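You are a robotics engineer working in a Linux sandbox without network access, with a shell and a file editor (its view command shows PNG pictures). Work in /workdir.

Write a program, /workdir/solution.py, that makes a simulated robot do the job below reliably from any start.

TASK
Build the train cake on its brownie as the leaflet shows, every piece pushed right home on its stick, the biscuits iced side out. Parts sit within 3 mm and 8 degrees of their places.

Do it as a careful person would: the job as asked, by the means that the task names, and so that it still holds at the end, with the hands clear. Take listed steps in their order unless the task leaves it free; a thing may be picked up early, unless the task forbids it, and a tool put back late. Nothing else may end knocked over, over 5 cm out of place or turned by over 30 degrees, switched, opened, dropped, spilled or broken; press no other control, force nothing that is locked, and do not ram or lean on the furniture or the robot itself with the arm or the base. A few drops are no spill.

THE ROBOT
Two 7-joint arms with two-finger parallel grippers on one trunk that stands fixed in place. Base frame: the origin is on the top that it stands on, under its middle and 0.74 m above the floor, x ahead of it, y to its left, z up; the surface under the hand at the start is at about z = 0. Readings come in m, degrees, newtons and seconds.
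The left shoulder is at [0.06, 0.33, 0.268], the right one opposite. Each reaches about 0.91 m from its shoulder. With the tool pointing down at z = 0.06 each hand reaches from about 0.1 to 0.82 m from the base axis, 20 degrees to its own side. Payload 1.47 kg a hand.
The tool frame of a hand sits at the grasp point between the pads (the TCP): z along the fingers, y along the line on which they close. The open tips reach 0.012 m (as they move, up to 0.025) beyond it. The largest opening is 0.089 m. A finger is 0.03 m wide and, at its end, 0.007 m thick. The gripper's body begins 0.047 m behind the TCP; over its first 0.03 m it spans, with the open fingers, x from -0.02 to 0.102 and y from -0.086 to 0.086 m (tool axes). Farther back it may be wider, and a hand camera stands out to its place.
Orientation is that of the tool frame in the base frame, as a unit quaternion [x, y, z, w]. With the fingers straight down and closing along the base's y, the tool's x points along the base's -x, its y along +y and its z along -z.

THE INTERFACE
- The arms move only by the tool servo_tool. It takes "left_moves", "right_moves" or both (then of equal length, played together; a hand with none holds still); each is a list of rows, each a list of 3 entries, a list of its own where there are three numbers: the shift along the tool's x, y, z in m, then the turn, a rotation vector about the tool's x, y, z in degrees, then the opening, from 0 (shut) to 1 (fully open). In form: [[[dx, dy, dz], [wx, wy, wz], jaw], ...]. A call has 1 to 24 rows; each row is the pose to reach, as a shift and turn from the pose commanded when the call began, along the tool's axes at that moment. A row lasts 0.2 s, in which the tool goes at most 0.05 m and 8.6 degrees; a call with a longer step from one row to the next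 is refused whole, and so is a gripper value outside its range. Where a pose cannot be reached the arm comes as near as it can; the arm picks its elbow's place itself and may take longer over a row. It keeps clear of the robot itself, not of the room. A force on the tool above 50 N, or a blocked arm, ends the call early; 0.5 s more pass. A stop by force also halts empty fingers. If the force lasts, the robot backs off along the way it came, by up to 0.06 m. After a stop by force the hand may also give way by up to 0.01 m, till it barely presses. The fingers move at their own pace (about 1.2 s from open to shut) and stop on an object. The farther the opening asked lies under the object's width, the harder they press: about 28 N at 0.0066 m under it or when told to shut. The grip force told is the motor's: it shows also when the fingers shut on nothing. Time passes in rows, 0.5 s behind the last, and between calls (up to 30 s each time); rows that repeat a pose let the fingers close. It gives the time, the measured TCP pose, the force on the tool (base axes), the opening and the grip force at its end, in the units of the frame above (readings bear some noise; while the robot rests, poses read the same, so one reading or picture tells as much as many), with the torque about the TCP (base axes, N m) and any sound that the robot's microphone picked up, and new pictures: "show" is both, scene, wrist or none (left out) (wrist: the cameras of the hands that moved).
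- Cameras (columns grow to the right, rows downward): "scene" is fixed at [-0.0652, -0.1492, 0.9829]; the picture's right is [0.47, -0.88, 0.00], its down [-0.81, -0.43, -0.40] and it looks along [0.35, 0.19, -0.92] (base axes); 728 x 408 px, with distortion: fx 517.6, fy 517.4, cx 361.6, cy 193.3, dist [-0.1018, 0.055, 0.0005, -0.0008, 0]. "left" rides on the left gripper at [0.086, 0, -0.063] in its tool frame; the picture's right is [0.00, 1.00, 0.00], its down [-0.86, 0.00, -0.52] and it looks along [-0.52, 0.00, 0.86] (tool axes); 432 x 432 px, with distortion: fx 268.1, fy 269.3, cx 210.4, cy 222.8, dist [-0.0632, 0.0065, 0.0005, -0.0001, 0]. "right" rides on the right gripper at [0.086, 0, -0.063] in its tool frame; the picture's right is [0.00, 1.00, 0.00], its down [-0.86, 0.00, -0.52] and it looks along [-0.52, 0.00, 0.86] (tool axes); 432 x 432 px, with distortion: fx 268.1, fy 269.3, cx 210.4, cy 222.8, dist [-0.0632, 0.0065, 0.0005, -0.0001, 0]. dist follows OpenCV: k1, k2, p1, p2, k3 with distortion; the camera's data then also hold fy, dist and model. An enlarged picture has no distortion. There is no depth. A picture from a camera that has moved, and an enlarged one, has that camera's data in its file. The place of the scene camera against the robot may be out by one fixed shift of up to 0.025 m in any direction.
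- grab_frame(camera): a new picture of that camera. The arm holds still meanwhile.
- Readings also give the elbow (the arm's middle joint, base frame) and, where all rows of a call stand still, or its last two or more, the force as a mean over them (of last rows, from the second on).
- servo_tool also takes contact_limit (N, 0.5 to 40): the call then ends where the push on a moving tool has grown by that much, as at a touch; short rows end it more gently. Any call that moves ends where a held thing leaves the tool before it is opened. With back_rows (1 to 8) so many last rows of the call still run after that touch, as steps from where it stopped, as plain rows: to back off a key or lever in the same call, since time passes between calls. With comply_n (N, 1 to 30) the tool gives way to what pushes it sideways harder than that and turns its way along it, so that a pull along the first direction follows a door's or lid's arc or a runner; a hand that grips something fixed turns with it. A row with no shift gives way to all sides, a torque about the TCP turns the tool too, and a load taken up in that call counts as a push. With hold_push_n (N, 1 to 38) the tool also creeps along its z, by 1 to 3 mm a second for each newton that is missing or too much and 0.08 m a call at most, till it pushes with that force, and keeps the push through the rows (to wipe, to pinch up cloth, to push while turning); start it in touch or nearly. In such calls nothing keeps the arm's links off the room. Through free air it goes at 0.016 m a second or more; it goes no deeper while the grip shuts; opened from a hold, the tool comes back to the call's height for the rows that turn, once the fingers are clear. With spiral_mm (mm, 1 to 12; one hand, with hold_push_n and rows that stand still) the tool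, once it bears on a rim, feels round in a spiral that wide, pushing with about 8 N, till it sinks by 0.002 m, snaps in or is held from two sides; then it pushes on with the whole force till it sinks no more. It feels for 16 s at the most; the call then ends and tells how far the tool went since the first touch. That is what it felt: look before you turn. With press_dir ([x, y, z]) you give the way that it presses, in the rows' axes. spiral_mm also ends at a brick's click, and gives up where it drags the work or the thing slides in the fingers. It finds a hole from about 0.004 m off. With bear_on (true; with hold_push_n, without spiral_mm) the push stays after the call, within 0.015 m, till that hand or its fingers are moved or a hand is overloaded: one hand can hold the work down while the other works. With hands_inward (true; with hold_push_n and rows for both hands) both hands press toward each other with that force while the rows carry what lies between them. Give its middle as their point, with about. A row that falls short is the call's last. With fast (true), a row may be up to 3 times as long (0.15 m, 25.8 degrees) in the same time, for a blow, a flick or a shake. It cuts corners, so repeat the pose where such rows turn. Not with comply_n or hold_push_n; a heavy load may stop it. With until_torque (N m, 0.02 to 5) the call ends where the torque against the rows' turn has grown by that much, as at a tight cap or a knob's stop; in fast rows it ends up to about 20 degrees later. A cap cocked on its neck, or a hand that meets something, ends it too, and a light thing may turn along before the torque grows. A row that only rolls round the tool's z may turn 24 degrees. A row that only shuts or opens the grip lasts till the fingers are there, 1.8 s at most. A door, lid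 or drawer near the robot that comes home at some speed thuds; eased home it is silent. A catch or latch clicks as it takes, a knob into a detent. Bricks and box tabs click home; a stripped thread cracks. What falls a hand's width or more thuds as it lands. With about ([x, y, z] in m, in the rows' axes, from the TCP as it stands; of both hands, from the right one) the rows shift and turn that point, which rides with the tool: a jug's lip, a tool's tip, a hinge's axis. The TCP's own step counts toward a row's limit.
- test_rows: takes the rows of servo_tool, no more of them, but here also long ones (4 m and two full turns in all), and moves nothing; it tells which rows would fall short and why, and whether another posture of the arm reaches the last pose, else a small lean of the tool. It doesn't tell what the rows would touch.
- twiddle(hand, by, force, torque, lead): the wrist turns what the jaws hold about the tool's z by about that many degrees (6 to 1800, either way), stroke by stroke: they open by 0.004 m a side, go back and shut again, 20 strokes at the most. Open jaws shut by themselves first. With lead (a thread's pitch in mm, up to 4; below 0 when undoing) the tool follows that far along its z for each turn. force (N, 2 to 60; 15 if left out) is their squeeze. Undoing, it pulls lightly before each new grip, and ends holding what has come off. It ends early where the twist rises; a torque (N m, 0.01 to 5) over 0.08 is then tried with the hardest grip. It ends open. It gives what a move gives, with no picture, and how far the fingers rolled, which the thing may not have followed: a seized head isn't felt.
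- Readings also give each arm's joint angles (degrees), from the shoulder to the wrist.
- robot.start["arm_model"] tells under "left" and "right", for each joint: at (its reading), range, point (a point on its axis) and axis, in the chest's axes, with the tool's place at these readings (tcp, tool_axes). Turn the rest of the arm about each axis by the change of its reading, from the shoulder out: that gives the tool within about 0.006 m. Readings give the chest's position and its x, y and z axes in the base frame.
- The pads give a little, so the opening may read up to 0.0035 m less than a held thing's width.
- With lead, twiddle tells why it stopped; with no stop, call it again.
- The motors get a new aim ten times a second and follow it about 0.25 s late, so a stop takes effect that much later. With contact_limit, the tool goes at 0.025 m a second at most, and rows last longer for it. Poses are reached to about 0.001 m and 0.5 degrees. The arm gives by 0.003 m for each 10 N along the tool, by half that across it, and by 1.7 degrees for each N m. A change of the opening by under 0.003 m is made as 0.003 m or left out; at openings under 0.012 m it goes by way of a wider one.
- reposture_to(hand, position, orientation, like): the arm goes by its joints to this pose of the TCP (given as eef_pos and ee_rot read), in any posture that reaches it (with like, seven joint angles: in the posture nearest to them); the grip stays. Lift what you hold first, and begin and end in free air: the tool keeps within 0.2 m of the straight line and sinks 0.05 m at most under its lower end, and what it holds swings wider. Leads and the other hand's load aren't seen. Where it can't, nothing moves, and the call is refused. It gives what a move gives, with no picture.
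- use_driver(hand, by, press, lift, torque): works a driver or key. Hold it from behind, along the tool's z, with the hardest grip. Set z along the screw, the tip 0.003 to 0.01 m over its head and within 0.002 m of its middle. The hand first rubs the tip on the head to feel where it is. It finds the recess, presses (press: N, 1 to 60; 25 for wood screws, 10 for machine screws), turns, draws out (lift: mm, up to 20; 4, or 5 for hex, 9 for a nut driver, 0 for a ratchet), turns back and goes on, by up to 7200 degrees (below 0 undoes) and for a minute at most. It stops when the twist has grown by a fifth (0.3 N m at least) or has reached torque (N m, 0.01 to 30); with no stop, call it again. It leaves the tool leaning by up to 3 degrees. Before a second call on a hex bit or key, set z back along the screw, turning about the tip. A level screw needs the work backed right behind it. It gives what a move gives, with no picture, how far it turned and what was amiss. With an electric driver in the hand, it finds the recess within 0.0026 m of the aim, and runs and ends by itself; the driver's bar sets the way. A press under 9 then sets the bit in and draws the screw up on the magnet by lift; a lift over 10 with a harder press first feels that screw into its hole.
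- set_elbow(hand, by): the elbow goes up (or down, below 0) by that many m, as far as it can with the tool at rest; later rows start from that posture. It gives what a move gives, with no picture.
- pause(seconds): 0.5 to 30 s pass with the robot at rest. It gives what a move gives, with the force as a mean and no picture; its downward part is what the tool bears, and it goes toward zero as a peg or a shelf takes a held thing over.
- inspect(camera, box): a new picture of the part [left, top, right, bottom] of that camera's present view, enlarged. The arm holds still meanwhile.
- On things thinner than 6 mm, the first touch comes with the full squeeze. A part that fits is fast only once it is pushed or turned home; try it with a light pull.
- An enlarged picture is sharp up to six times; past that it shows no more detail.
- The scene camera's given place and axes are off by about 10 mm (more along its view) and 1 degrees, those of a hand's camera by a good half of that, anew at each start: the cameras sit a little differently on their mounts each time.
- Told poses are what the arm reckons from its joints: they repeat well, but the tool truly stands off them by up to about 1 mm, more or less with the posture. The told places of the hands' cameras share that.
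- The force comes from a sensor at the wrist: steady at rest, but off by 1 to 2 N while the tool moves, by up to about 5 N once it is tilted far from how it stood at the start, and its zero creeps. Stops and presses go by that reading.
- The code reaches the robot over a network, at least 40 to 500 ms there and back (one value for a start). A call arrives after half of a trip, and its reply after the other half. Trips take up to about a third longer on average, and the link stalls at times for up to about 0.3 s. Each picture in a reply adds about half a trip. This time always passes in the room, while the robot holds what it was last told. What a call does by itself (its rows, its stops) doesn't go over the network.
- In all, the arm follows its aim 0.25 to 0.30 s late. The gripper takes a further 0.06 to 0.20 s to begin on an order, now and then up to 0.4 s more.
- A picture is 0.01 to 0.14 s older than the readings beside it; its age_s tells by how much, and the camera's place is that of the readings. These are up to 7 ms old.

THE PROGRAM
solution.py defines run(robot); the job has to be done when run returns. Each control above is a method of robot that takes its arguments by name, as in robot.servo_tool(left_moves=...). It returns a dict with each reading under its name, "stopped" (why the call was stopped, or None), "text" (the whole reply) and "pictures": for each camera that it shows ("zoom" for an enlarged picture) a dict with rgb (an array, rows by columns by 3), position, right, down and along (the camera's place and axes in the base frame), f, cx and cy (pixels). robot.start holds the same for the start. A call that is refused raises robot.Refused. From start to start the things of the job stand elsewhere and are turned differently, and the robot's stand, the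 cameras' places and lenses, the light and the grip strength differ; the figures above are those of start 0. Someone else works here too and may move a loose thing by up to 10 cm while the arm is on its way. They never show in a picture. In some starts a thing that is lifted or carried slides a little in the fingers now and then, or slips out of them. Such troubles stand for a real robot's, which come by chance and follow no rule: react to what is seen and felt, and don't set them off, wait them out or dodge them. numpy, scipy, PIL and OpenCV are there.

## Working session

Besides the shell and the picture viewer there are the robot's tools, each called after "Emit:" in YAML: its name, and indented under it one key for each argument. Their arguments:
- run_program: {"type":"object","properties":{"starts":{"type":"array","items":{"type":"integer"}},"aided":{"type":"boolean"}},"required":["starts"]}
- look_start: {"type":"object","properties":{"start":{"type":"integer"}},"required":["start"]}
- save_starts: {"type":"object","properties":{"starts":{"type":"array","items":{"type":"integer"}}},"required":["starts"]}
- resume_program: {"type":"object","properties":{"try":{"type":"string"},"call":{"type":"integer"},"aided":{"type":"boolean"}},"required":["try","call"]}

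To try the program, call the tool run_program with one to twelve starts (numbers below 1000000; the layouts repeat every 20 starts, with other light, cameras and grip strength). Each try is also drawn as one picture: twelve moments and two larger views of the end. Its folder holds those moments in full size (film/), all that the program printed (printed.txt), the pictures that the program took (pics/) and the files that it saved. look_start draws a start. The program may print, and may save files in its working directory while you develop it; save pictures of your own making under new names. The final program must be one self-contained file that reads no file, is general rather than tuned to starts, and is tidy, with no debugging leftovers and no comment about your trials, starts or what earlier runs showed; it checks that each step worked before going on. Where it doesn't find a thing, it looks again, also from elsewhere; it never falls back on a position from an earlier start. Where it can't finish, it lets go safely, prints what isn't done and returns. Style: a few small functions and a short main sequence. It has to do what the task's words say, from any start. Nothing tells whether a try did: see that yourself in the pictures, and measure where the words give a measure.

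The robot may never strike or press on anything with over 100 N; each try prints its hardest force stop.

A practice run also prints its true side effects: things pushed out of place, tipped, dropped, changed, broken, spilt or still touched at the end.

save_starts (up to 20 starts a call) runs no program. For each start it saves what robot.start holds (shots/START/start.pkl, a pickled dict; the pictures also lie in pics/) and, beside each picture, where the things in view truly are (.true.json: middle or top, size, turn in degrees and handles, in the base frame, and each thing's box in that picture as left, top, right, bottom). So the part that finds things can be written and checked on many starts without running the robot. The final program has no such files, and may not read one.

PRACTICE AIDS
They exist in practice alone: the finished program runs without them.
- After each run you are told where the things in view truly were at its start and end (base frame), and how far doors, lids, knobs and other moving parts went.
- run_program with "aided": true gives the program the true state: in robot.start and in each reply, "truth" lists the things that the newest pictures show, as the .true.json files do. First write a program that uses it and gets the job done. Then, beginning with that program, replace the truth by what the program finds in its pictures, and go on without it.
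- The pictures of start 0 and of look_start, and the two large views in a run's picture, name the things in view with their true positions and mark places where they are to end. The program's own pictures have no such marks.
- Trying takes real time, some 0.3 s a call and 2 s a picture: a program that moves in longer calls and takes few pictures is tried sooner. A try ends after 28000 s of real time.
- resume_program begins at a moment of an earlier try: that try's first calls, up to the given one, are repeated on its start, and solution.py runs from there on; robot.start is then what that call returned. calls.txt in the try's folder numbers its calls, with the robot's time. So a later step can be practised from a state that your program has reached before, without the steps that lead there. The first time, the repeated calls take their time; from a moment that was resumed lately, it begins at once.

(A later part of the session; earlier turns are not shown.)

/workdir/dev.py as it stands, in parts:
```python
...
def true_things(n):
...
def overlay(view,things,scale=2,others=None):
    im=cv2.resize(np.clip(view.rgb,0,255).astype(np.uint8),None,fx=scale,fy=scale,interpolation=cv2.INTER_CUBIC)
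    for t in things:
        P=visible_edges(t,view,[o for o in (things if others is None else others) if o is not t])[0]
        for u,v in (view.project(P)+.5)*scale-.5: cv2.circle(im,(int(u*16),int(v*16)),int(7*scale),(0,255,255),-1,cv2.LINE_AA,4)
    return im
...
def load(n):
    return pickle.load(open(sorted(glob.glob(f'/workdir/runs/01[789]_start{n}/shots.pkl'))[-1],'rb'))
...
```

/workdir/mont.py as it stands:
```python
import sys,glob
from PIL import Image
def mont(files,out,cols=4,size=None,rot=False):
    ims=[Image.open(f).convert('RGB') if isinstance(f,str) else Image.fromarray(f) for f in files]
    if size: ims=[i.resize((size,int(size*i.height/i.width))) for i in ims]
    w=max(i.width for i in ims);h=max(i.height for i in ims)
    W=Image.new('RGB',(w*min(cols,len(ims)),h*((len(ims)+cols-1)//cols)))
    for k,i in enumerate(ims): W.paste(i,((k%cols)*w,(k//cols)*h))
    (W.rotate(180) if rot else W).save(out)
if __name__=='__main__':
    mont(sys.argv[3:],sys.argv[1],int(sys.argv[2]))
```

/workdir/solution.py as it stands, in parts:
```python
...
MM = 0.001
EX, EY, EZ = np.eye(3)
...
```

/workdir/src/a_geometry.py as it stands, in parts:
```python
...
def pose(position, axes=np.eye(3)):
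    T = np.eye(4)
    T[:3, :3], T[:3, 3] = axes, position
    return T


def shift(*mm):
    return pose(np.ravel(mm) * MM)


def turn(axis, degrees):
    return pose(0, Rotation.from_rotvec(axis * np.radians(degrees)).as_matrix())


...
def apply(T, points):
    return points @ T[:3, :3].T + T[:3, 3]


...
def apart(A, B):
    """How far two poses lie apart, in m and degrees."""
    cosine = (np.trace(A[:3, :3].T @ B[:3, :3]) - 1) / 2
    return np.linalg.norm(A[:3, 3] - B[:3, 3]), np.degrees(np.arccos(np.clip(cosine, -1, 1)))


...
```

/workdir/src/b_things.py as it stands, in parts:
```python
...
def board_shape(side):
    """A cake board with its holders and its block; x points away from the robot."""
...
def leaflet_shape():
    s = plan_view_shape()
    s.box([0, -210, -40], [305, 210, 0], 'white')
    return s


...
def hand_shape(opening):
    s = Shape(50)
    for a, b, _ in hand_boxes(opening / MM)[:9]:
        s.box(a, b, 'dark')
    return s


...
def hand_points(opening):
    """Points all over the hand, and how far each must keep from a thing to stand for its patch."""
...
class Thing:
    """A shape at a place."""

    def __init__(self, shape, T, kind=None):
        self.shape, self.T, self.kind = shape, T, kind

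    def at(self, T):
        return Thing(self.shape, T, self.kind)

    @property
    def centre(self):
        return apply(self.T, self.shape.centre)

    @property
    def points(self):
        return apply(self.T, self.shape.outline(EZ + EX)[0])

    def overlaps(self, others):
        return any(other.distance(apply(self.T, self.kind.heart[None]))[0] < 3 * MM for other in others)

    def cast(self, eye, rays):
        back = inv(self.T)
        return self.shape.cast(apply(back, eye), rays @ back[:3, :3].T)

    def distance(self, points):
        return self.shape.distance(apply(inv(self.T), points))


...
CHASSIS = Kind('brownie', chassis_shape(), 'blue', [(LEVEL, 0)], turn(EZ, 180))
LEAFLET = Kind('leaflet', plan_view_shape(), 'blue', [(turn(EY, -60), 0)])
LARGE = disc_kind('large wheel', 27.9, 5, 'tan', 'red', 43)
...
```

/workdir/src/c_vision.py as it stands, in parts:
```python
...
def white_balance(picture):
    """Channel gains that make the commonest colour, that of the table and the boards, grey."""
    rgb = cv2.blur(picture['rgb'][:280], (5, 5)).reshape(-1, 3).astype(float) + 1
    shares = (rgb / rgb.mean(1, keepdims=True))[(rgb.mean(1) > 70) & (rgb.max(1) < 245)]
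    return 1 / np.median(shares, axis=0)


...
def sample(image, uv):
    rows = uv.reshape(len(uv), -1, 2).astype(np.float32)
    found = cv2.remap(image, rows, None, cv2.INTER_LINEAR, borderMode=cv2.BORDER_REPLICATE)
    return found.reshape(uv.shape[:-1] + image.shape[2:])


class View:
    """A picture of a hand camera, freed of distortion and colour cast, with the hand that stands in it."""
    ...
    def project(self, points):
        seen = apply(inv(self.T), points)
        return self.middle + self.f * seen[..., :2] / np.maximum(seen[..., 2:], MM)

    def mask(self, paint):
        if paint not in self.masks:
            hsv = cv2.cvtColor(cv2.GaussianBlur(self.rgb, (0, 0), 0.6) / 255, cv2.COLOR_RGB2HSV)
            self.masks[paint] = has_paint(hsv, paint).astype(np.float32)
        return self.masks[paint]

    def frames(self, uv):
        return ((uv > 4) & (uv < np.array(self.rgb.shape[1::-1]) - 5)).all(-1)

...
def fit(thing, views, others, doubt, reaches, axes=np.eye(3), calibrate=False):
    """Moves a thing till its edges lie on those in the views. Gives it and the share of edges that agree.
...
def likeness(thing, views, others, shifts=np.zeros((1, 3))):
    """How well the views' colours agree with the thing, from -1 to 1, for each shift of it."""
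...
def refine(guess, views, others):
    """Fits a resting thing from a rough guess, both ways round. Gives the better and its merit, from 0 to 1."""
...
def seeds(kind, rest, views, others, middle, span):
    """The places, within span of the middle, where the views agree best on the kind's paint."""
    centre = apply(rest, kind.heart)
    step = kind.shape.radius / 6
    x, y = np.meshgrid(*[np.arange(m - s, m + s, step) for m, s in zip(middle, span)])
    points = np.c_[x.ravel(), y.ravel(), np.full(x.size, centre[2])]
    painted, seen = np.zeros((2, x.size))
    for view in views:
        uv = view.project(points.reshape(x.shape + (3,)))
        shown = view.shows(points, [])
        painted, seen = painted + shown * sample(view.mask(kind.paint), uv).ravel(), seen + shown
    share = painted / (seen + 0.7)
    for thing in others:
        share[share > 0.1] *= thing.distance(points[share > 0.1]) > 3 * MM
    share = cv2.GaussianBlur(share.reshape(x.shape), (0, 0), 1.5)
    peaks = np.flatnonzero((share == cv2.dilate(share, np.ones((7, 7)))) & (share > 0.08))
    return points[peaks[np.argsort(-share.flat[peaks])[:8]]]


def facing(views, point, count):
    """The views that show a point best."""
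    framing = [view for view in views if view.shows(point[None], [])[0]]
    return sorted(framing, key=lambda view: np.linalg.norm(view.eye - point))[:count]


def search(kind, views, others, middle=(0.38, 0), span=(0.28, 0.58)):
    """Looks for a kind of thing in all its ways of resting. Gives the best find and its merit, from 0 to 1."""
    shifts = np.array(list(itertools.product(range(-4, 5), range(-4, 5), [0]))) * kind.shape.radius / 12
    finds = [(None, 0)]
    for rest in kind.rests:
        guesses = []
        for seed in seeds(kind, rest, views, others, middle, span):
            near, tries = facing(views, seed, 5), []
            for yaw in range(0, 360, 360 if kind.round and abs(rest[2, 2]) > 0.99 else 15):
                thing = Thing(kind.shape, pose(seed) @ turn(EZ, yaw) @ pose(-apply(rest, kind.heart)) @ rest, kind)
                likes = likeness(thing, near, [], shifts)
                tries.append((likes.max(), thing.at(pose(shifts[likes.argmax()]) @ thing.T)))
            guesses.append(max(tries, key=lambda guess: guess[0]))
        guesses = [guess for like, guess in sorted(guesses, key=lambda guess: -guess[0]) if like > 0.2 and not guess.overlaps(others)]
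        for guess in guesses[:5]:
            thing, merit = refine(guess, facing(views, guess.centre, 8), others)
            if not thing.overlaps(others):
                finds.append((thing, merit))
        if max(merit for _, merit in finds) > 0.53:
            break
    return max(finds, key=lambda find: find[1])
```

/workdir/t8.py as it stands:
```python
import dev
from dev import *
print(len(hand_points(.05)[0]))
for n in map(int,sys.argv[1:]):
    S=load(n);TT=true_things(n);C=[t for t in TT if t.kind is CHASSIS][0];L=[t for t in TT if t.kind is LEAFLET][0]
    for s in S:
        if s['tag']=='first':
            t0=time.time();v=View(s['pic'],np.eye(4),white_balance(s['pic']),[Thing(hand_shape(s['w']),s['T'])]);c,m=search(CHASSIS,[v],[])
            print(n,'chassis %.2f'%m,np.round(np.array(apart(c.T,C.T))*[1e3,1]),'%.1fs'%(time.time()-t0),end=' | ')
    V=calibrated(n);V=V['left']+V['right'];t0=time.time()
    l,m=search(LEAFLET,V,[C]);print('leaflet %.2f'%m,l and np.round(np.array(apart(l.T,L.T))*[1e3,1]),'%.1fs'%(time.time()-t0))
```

```bash
cd /workdir && export OMP_NUM_THREADS=1 OPENBLAS_NUM_THREADS=1 && python - <<'E'
s=open('src/c_vision.py').read()
a=s.index("def search")
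s=s[:a]+'''def likeliest(guess, views, yaws, step):
    """The turn and shift of a guess that suits the views' colours best, and its likeness."""
    shifts, tries = np.array(list(itertools.product(range(-4, 5), range(-4, 5), [0]))) * step, []
    for yaw in yaws:
        turned = guess.at(pose(guess.heart) @ turn(EZ, yaw) @ pose(-guess.heart) @ guess.T)
        likes = likeness(turned, views, [], shifts)
        tries.append((turned.at(pose(shifts[likes.argmax()]) @ turned.T), likes.max()))
    return max(tries, key=lambda guess: guess[1])


def search(kind, views, others, middle=(0.38, 0), span=(0.28, 0.58)):
    """Looks for a kind of thing in all its ways of resting. Gives the best find and its merit, from 0 to 1."""
    best = None, 0
    for rest in kind.rests:
        guesses, yaws = [], range(0, 360, 360 if kind.round and abs(rest[2, 2]) > 0.99 else 20)
        for seed in seeds(kind, rest, views, others, middle, span):
            guess, near = Thing(kind.shape, pose(seed - apply(rest, kind.heart)) @ rest, kind), facing(views, seed, 5)
            guess, _ = likeliest(guess, near, yaws, kind.shape.radius / 7)
            guesses.append(likeliest(guess, near, (-10, -5, 0, 5, 10), kind.shape.radius / 25))
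        guesses = [guess for guess, like in sorted(guesses, key=lambda guess: -guess[1])
                   if like > 0.2 and not guess.overlaps(others)]
        for guess in guesses[:4]:
            thing, merit = refine(guess, facing(views, guess.centre, 8), others)
            if merit > best[1] and not thing.overlaps(others):
                best = thing, merit
        if best[1] > 0.53:
            break
    return best


'''
s=s.replace("(0, 0), 1.5)","(0, 0), 2.2)")
open('src/c_vision.py','w').write(s)
s=open('src/b_things.py').read()
s=s.replace("other.distance(apply(self.T, self.kind.heart[None]))","other.distance(self.heart[None])")
s=s.replace('''    @property
    def points(self):''','''    @property
    def heart(self):
        return apply(self.T, self.kind.heart)

    @property
    def points(self):''')
open('src/b_things.py','w').write(s)
E
(python t8.py 0 3 6 20 21 22 23 > v/o1.txt & python t8.py 24 25 26 27 28 29 > v/o2.txt; wait); cat v/o1.txt v/o2.txt
```

```text
1976
0 chassis 0.44 [ 24. 180.] 0.4s | 0 chassis 0.74 [4. 1.] 0.4s | leaflet 0.55 [5. 1.] 1.5s
3 chassis 0.77 [6. 1.] 0.3s | 3 chassis 0.76 [8. 1.] 0.4s | leaflet 0.47 [1. 3.] 1.4s
6 chassis 0.70 [6. 1.] 0.3s | 6 chassis 0.70 [10.  1.] 0.3s | leaflet 0.55 [1. 0.] 1.7s
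20 chassis 0.70 [6. 0.] 0.3s | 20 chassis 0.17 [ 52. 166.] 0.3s | leaflet 0.59 [4. 1.] 2.0s
21 chassis 0.42 [ 28. 180.] 0.3s | 21 chassis 0.40 [ 63. 180.] 0.4s | leaflet 0.50 [3. 4.] 1.6s
22 chassis 0.35 [ 85. 180.] 0.4s | 22 chassis 0.46 [21.  1.] 0.4s | leaflet 0.58 [3. 2.] 1.4s
23 chassis 0.76 [6. 1.] 0.4s | 23 chassis 0.75 [6. 0.] 0.4s | leaflet 0.60 [2. 1.] 1.5s
1976Traceback (most recent call last):
  File "/workdir/t8.py", line 9, in <module>
    print(n,'chassis %.2f'%m,np.round(np.array(apart(c.T,C.T))*[1e3,1]),'%.1fs'%(time.time()-t0),end=' | ')
                                                     ^^^
AttributeError: 'NoneType' object has no attribute 'T'
```

```bash
cd /workdir && export OMP_NUM_THREADS=1 OPENBLAS_NUM_THREADS=1 && cat > t9.py <<'E'
from dev import *
ims=[]
for n,k in((21,0),(22,0),(24,0),(20,1)):
    S=load(n);TT=true_things(n);C=[t for t in TT if t.kind is CHASSIS][0]
    s=[s for s in S if s['tag']=='first'][k]
    v=View(s['pic'],np.eye(4),white_balance(s['pic']),[Thing(hand_shape(s['w']),s['T'])])
    ct=fit(C,[v],[],(8,8,3,4,4,15),(12,8,5,3,2,1))[0]
    print(n,'true',C.centre*1e3,likeness(ct,[v],[]),likeness(ct,[v],[],np.zeros((2,3))))
    for seed in seeds(CHASSIS,CHASSIS.rests[0],[v],[],(.38,0),(.28,.58)):
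        g=Thing(CHASSIS.shape,pose(seed-CHASSIS.heart),CHASSIS);g,l=likeliest(g,[v],range(0,360,20),.157/7);g2,l2=likeliest(g,[v],(-10,-5,0,5,10),.157/25)
        print('  seed',seed*1e3,g.centre*1e3,l,g2.centre*1e3,l2,apart(g2.T,C.T))
    ims+=[overlay(v,[ct],1),np.dstack([v.mask('brown'),v.mask('tan'),v.mask('blue')]).__mul__(255).astype(np.uint8)]
mont(ims,'v/a.png',4)
E
python t9.py
```

```text
21 true [313.  -66.   68.5] [0.54] [0.56 0.56]
  seed [360.61 -58.77  68.5 ] [293.33 -58.77  68.5 ] 0.30041580987262906 [287.05 -65.05  68.5 ] 0.40664682485355436 (np.float64(0.025968710062481477), np.float64(0.0))
22 true [304.  -28.   68.5] [0.58] [0.6 0.6]
  seed [282.43 -84.83  68.5 ] [237.57 -39.98  68.5 ] 0.2521043101524083 [218.73 -33.7   68.5 ] 0.38049235156000505 (np.float64(0.08545712021343516), np.float64(176.99999999999994))
24 true [304.  -15.   68.5] [0.53] [0.49 0.49]
20 true [253.   19.   68.5] [0.6] [0.63 0.63]
  seed [256.37  71.54  68.5 ] [233.94  26.68  68.5 ] 0.27196791928790637 [208.82  26.68  68.5 ] 0.3050634462367292 (np.float64(0.04484230246175159), np.float64(164.00000000000003))
```

View /workdir/v/a.png

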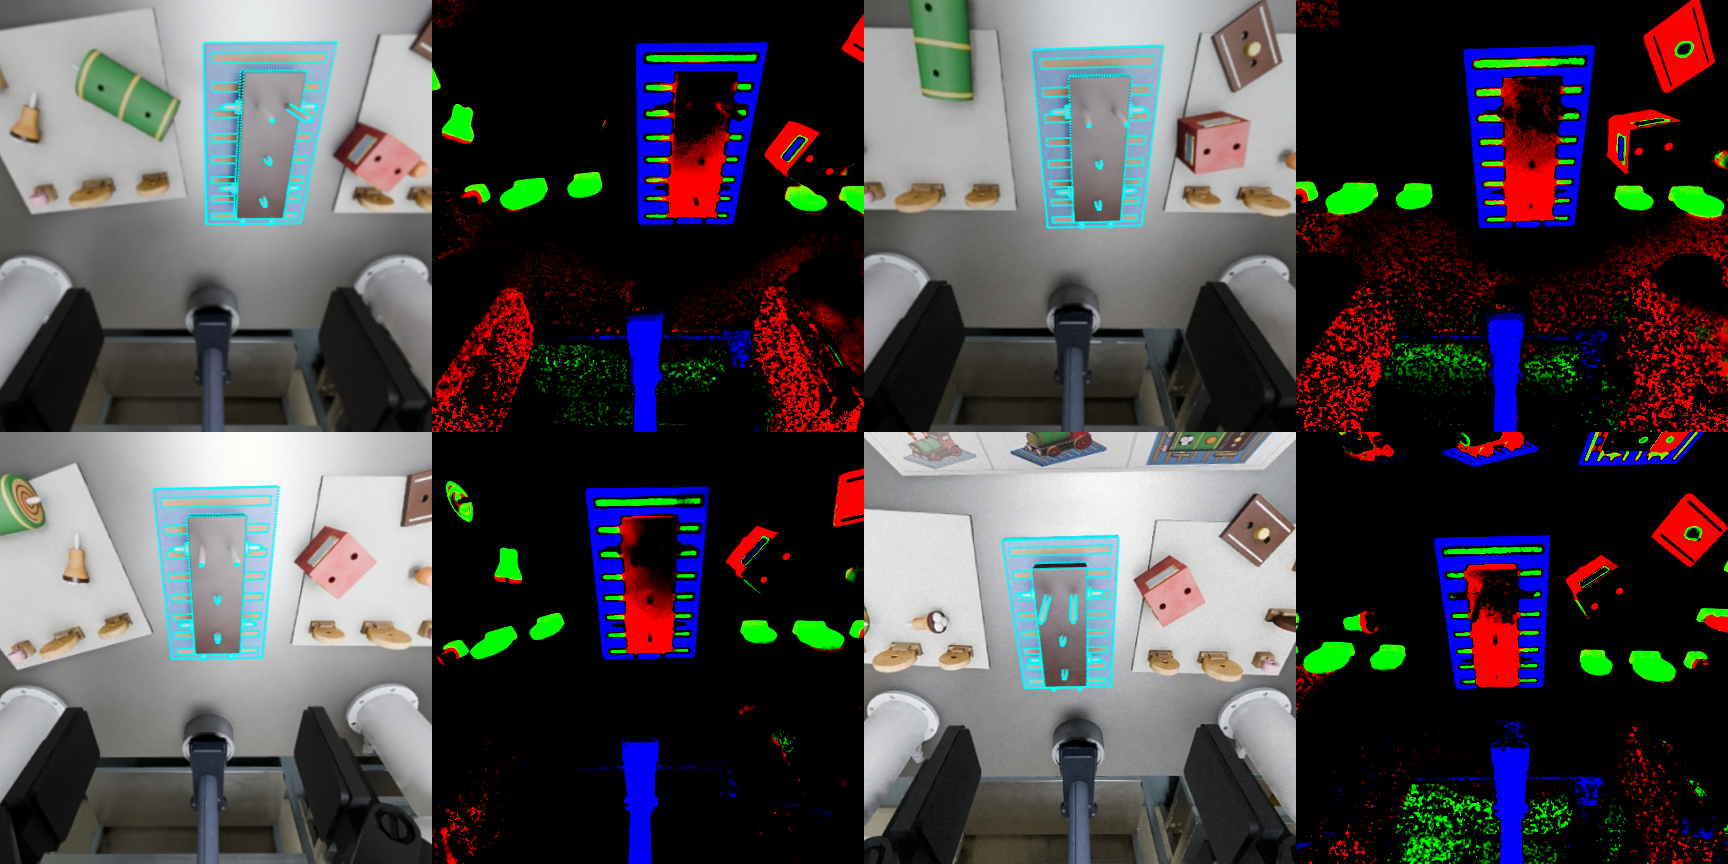

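```bash
cd /workdir && export OMP_NUM_THREADS=1 OPENBLAS_NUM_THREADS=1 && python - <<'E'
s=open('src/b_things.py').read()
s=s.replace("[0, -210, -40]","[0, -210, -3]")
open('src/b_things.py','w').write(s)
s=open('src/c_vision.py').read()
s=s.rstrip('\n')+'''


def search_brownie(views, others):
    """Looks for the brownie by the outline of its blue track. Gives the best find and its merit."""
    corner, step, finds = np.array([0.05, -0.5, 0.012]), 2 * MM, [(None, 0)]
    points = corner + step * np.stack(np.meshgrid(range(300), range(500), [0]), -1)[:, :, 0]
    for view in views:
        uv = view.project(points)
        blue = (sample(view.mask('blue'), uv) * view.frames(uv) > 0.5).astype(np.uint8)
        blue = cv2.morphologyEx(blue, cv2.MORPH_CLOSE, np.ones((9, 9)))
        for contour in cv2.findContours(blue, cv2.RETR_EXTERNAL, cv2.CHAIN_APPROX_SIMPLE)[0]:
            middle, sides, angle = cv2.minAreaRect(contour)
            if abs(np.sort(sides) * step - (0.149, 0.238)).max() < 0.03:
                T = pose(np.r_[corner[:2] + np.array(middle) * step, 0]) @ turn(EZ, angle + 90 * np.argmax(sides))
                finds.append(refine(Thing(CHASSIS.shape, T, CHASSIS), views, others))
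    return max(finds, key=lambda find: find[1])


def find_board(wheel, views, others):
    """The board in whose holder a large wheel stands."""
    x, y, _ = -wheel.T[:3, 2]
    T = pose(wheel.T[:3, 3] * [1, 1, 0]) @ turn(EZ, np.degrees(np.arctan2(y, x))) @ shift(80, 0, 0)
    views = facing(views, T[:3, 3], 8)
    finds = [fit(Thing(board_shape(side), T), views, others, (5, 5, 1, 0.3, 0.3, 4), (8, 6, 4, 3, 2, 1)) for side in (1, -1)]
    return max(finds, key=lambda find: find[1])


'''
open('src/c_vision.py','w').write(s)
s=open('t8.py').read()
s=s.replace("search(CHASSIS,[v],[])","search_brownie([v],[])").replace("print(len(hand_points(.05)[0]))\n","")
s=s.replace("l,m=search(LEAFLET,V,[C]);","l,m=search(LEAFLET,V,[C]);l=l and fit(Thing(leaflet_shape(),l.T),V,[C],(10,10,2,1,1,5),(12,8,5,3,2,1))[0];")
s+='''    for w in TT:
        if w.kind is LARGE:
            w=refine(w,facing(V,w.centre,8),[C])[0];b,q=find_board(w,V,[C,w]);bt=min((t for t in TT if t.kind is None),key=lambda t:apart(t.T,b.T)[0])
            print('     board %.2f'%q,np.round(np.array(apart(b.T,bt.T))*[1e3,1],1),len(b.shape.boxes)==len(bt.shape.boxes),end='')
    print()
'''
open('t8.py','w').write(s)
E
(python t8.py 0 3 6 20 21 22 23 > v/o1.txt & python t8.py 24 25 26 27 28 29 > v/o2.txt; wait); cat v/o1.txt v/o2.txt
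```

```text
0 chassis 0.75 [18.  1.] 0.3s | 0 chassis 0.74 [4. 1.] 0.3s | leaflet 0.55 [4. 1.] 2.0s
     board 0.42 [2.4 0.6] True     board 0.44 [2.1 0.9] True
3 chassis 0.77 [6. 1.] 0.3s | 3 chassis 0.76 [8. 1.] 0.3s | leaflet 0.47 [5. 1.] 1.5s
     board 0.37 [2.8 0.9] True     board 0.36 [1.2 0.6] True
6 chassis 0.70 [6. 1.] 0.3s | 6 chassis 0.70 [10.  1.] 0.3s | leaflet 0.55 [2. 1.] 2.1s
     board 0.44 [1.2 0.4] True     board 0.43 [0.8 0.5] True
20 chassis 0.70 [6. 1.] 0.3s | 20 chassis 0.72 [9. 1.] 0.3s | leaflet 0.59 [3. 1.] 2.2s
     board 0.45 [1.4 0.5] True     board 0.44 [0.8 0.6] True
21 chassis 0.66 [7. 1.] 0.3s | 21 chassis 0.67 [3. 1.] 0.3s | leaflet 0.50 [1. 3.] 1.8s
     board 0.42 [2.5 0.9] True     board 0.35 [1.9 0.9] True
22 chassis 0.69 [8. 1.] 0.3s | 22 chassis 0.74 [11.  1.] 0.3s | leaflet 0.58 [3. 2.] 1.6s
     board 0.44 [2.5 0.8] True     board 0.38 [1.  0.5] True
23 chassis 0.76 [6. 1.] 0.3s | 23 chassis 0.75 [6. 0.] 0.3s | leaflet 0.60 [2. 2.] 1.7s
     board 0.42 [2.6 0.6] True     board 0.44 [1.8 0.8] True
24 chassis 0.66 [9. 1.] 0.3s | 24 chassis 0.70 [6. 1.] 0.3s | leaflet 0.49 [4. 0.] 2.0s
     board 0.44 [1.4 0.4] True     board 0.41 [1.6 0.7] True
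25 chassis 0.72 [6. 1.] 0.3s | 25 chassis 0.73 [14.  1.] 0.3s | leaflet 0.47 [3. 1.] 2.0s
     board 0.44 [1.4 0.7] True     board 0.41 [1.1 0.9] True
26 chassis 0.75 [8. 0.] 0.3s | 26 chassis 0.73 [13.  1.] 0.3s | leaflet 0.57 [3. 1.] 1.9s
     board 0.44 [1.9 0.9] True     board 0.40 [0.9 0.5] True
27 chassis 0.75 [6. 1.] 0.3s | 27 chassis 0.72 [10.  1.] 0.3s | leaflet 0.52 [4. 1.] 2.2s
     board 0.40 [2.8 0.4] True     board 0.39 [1.7 0.5] True
28 chassis 0.61 [13.  1.] 0.3s | 28 chassis 0.66 [7. 1.] 0.3s | leaflet 0.46 [3. 1.] 2.1s
     board 0.44 [1.1 0.6] True     board 0.44 [1.2 0.6] True
29 chassis 0.71 [4. 0.] 0.3s | 29 chassis 0.67 [6. 0.] 0.3s | leaflet 0.46 [5. 0.] 2.1s
     board 0.40 [2.2 0.6] True     board 0.39 [1.9 0.7] True
```

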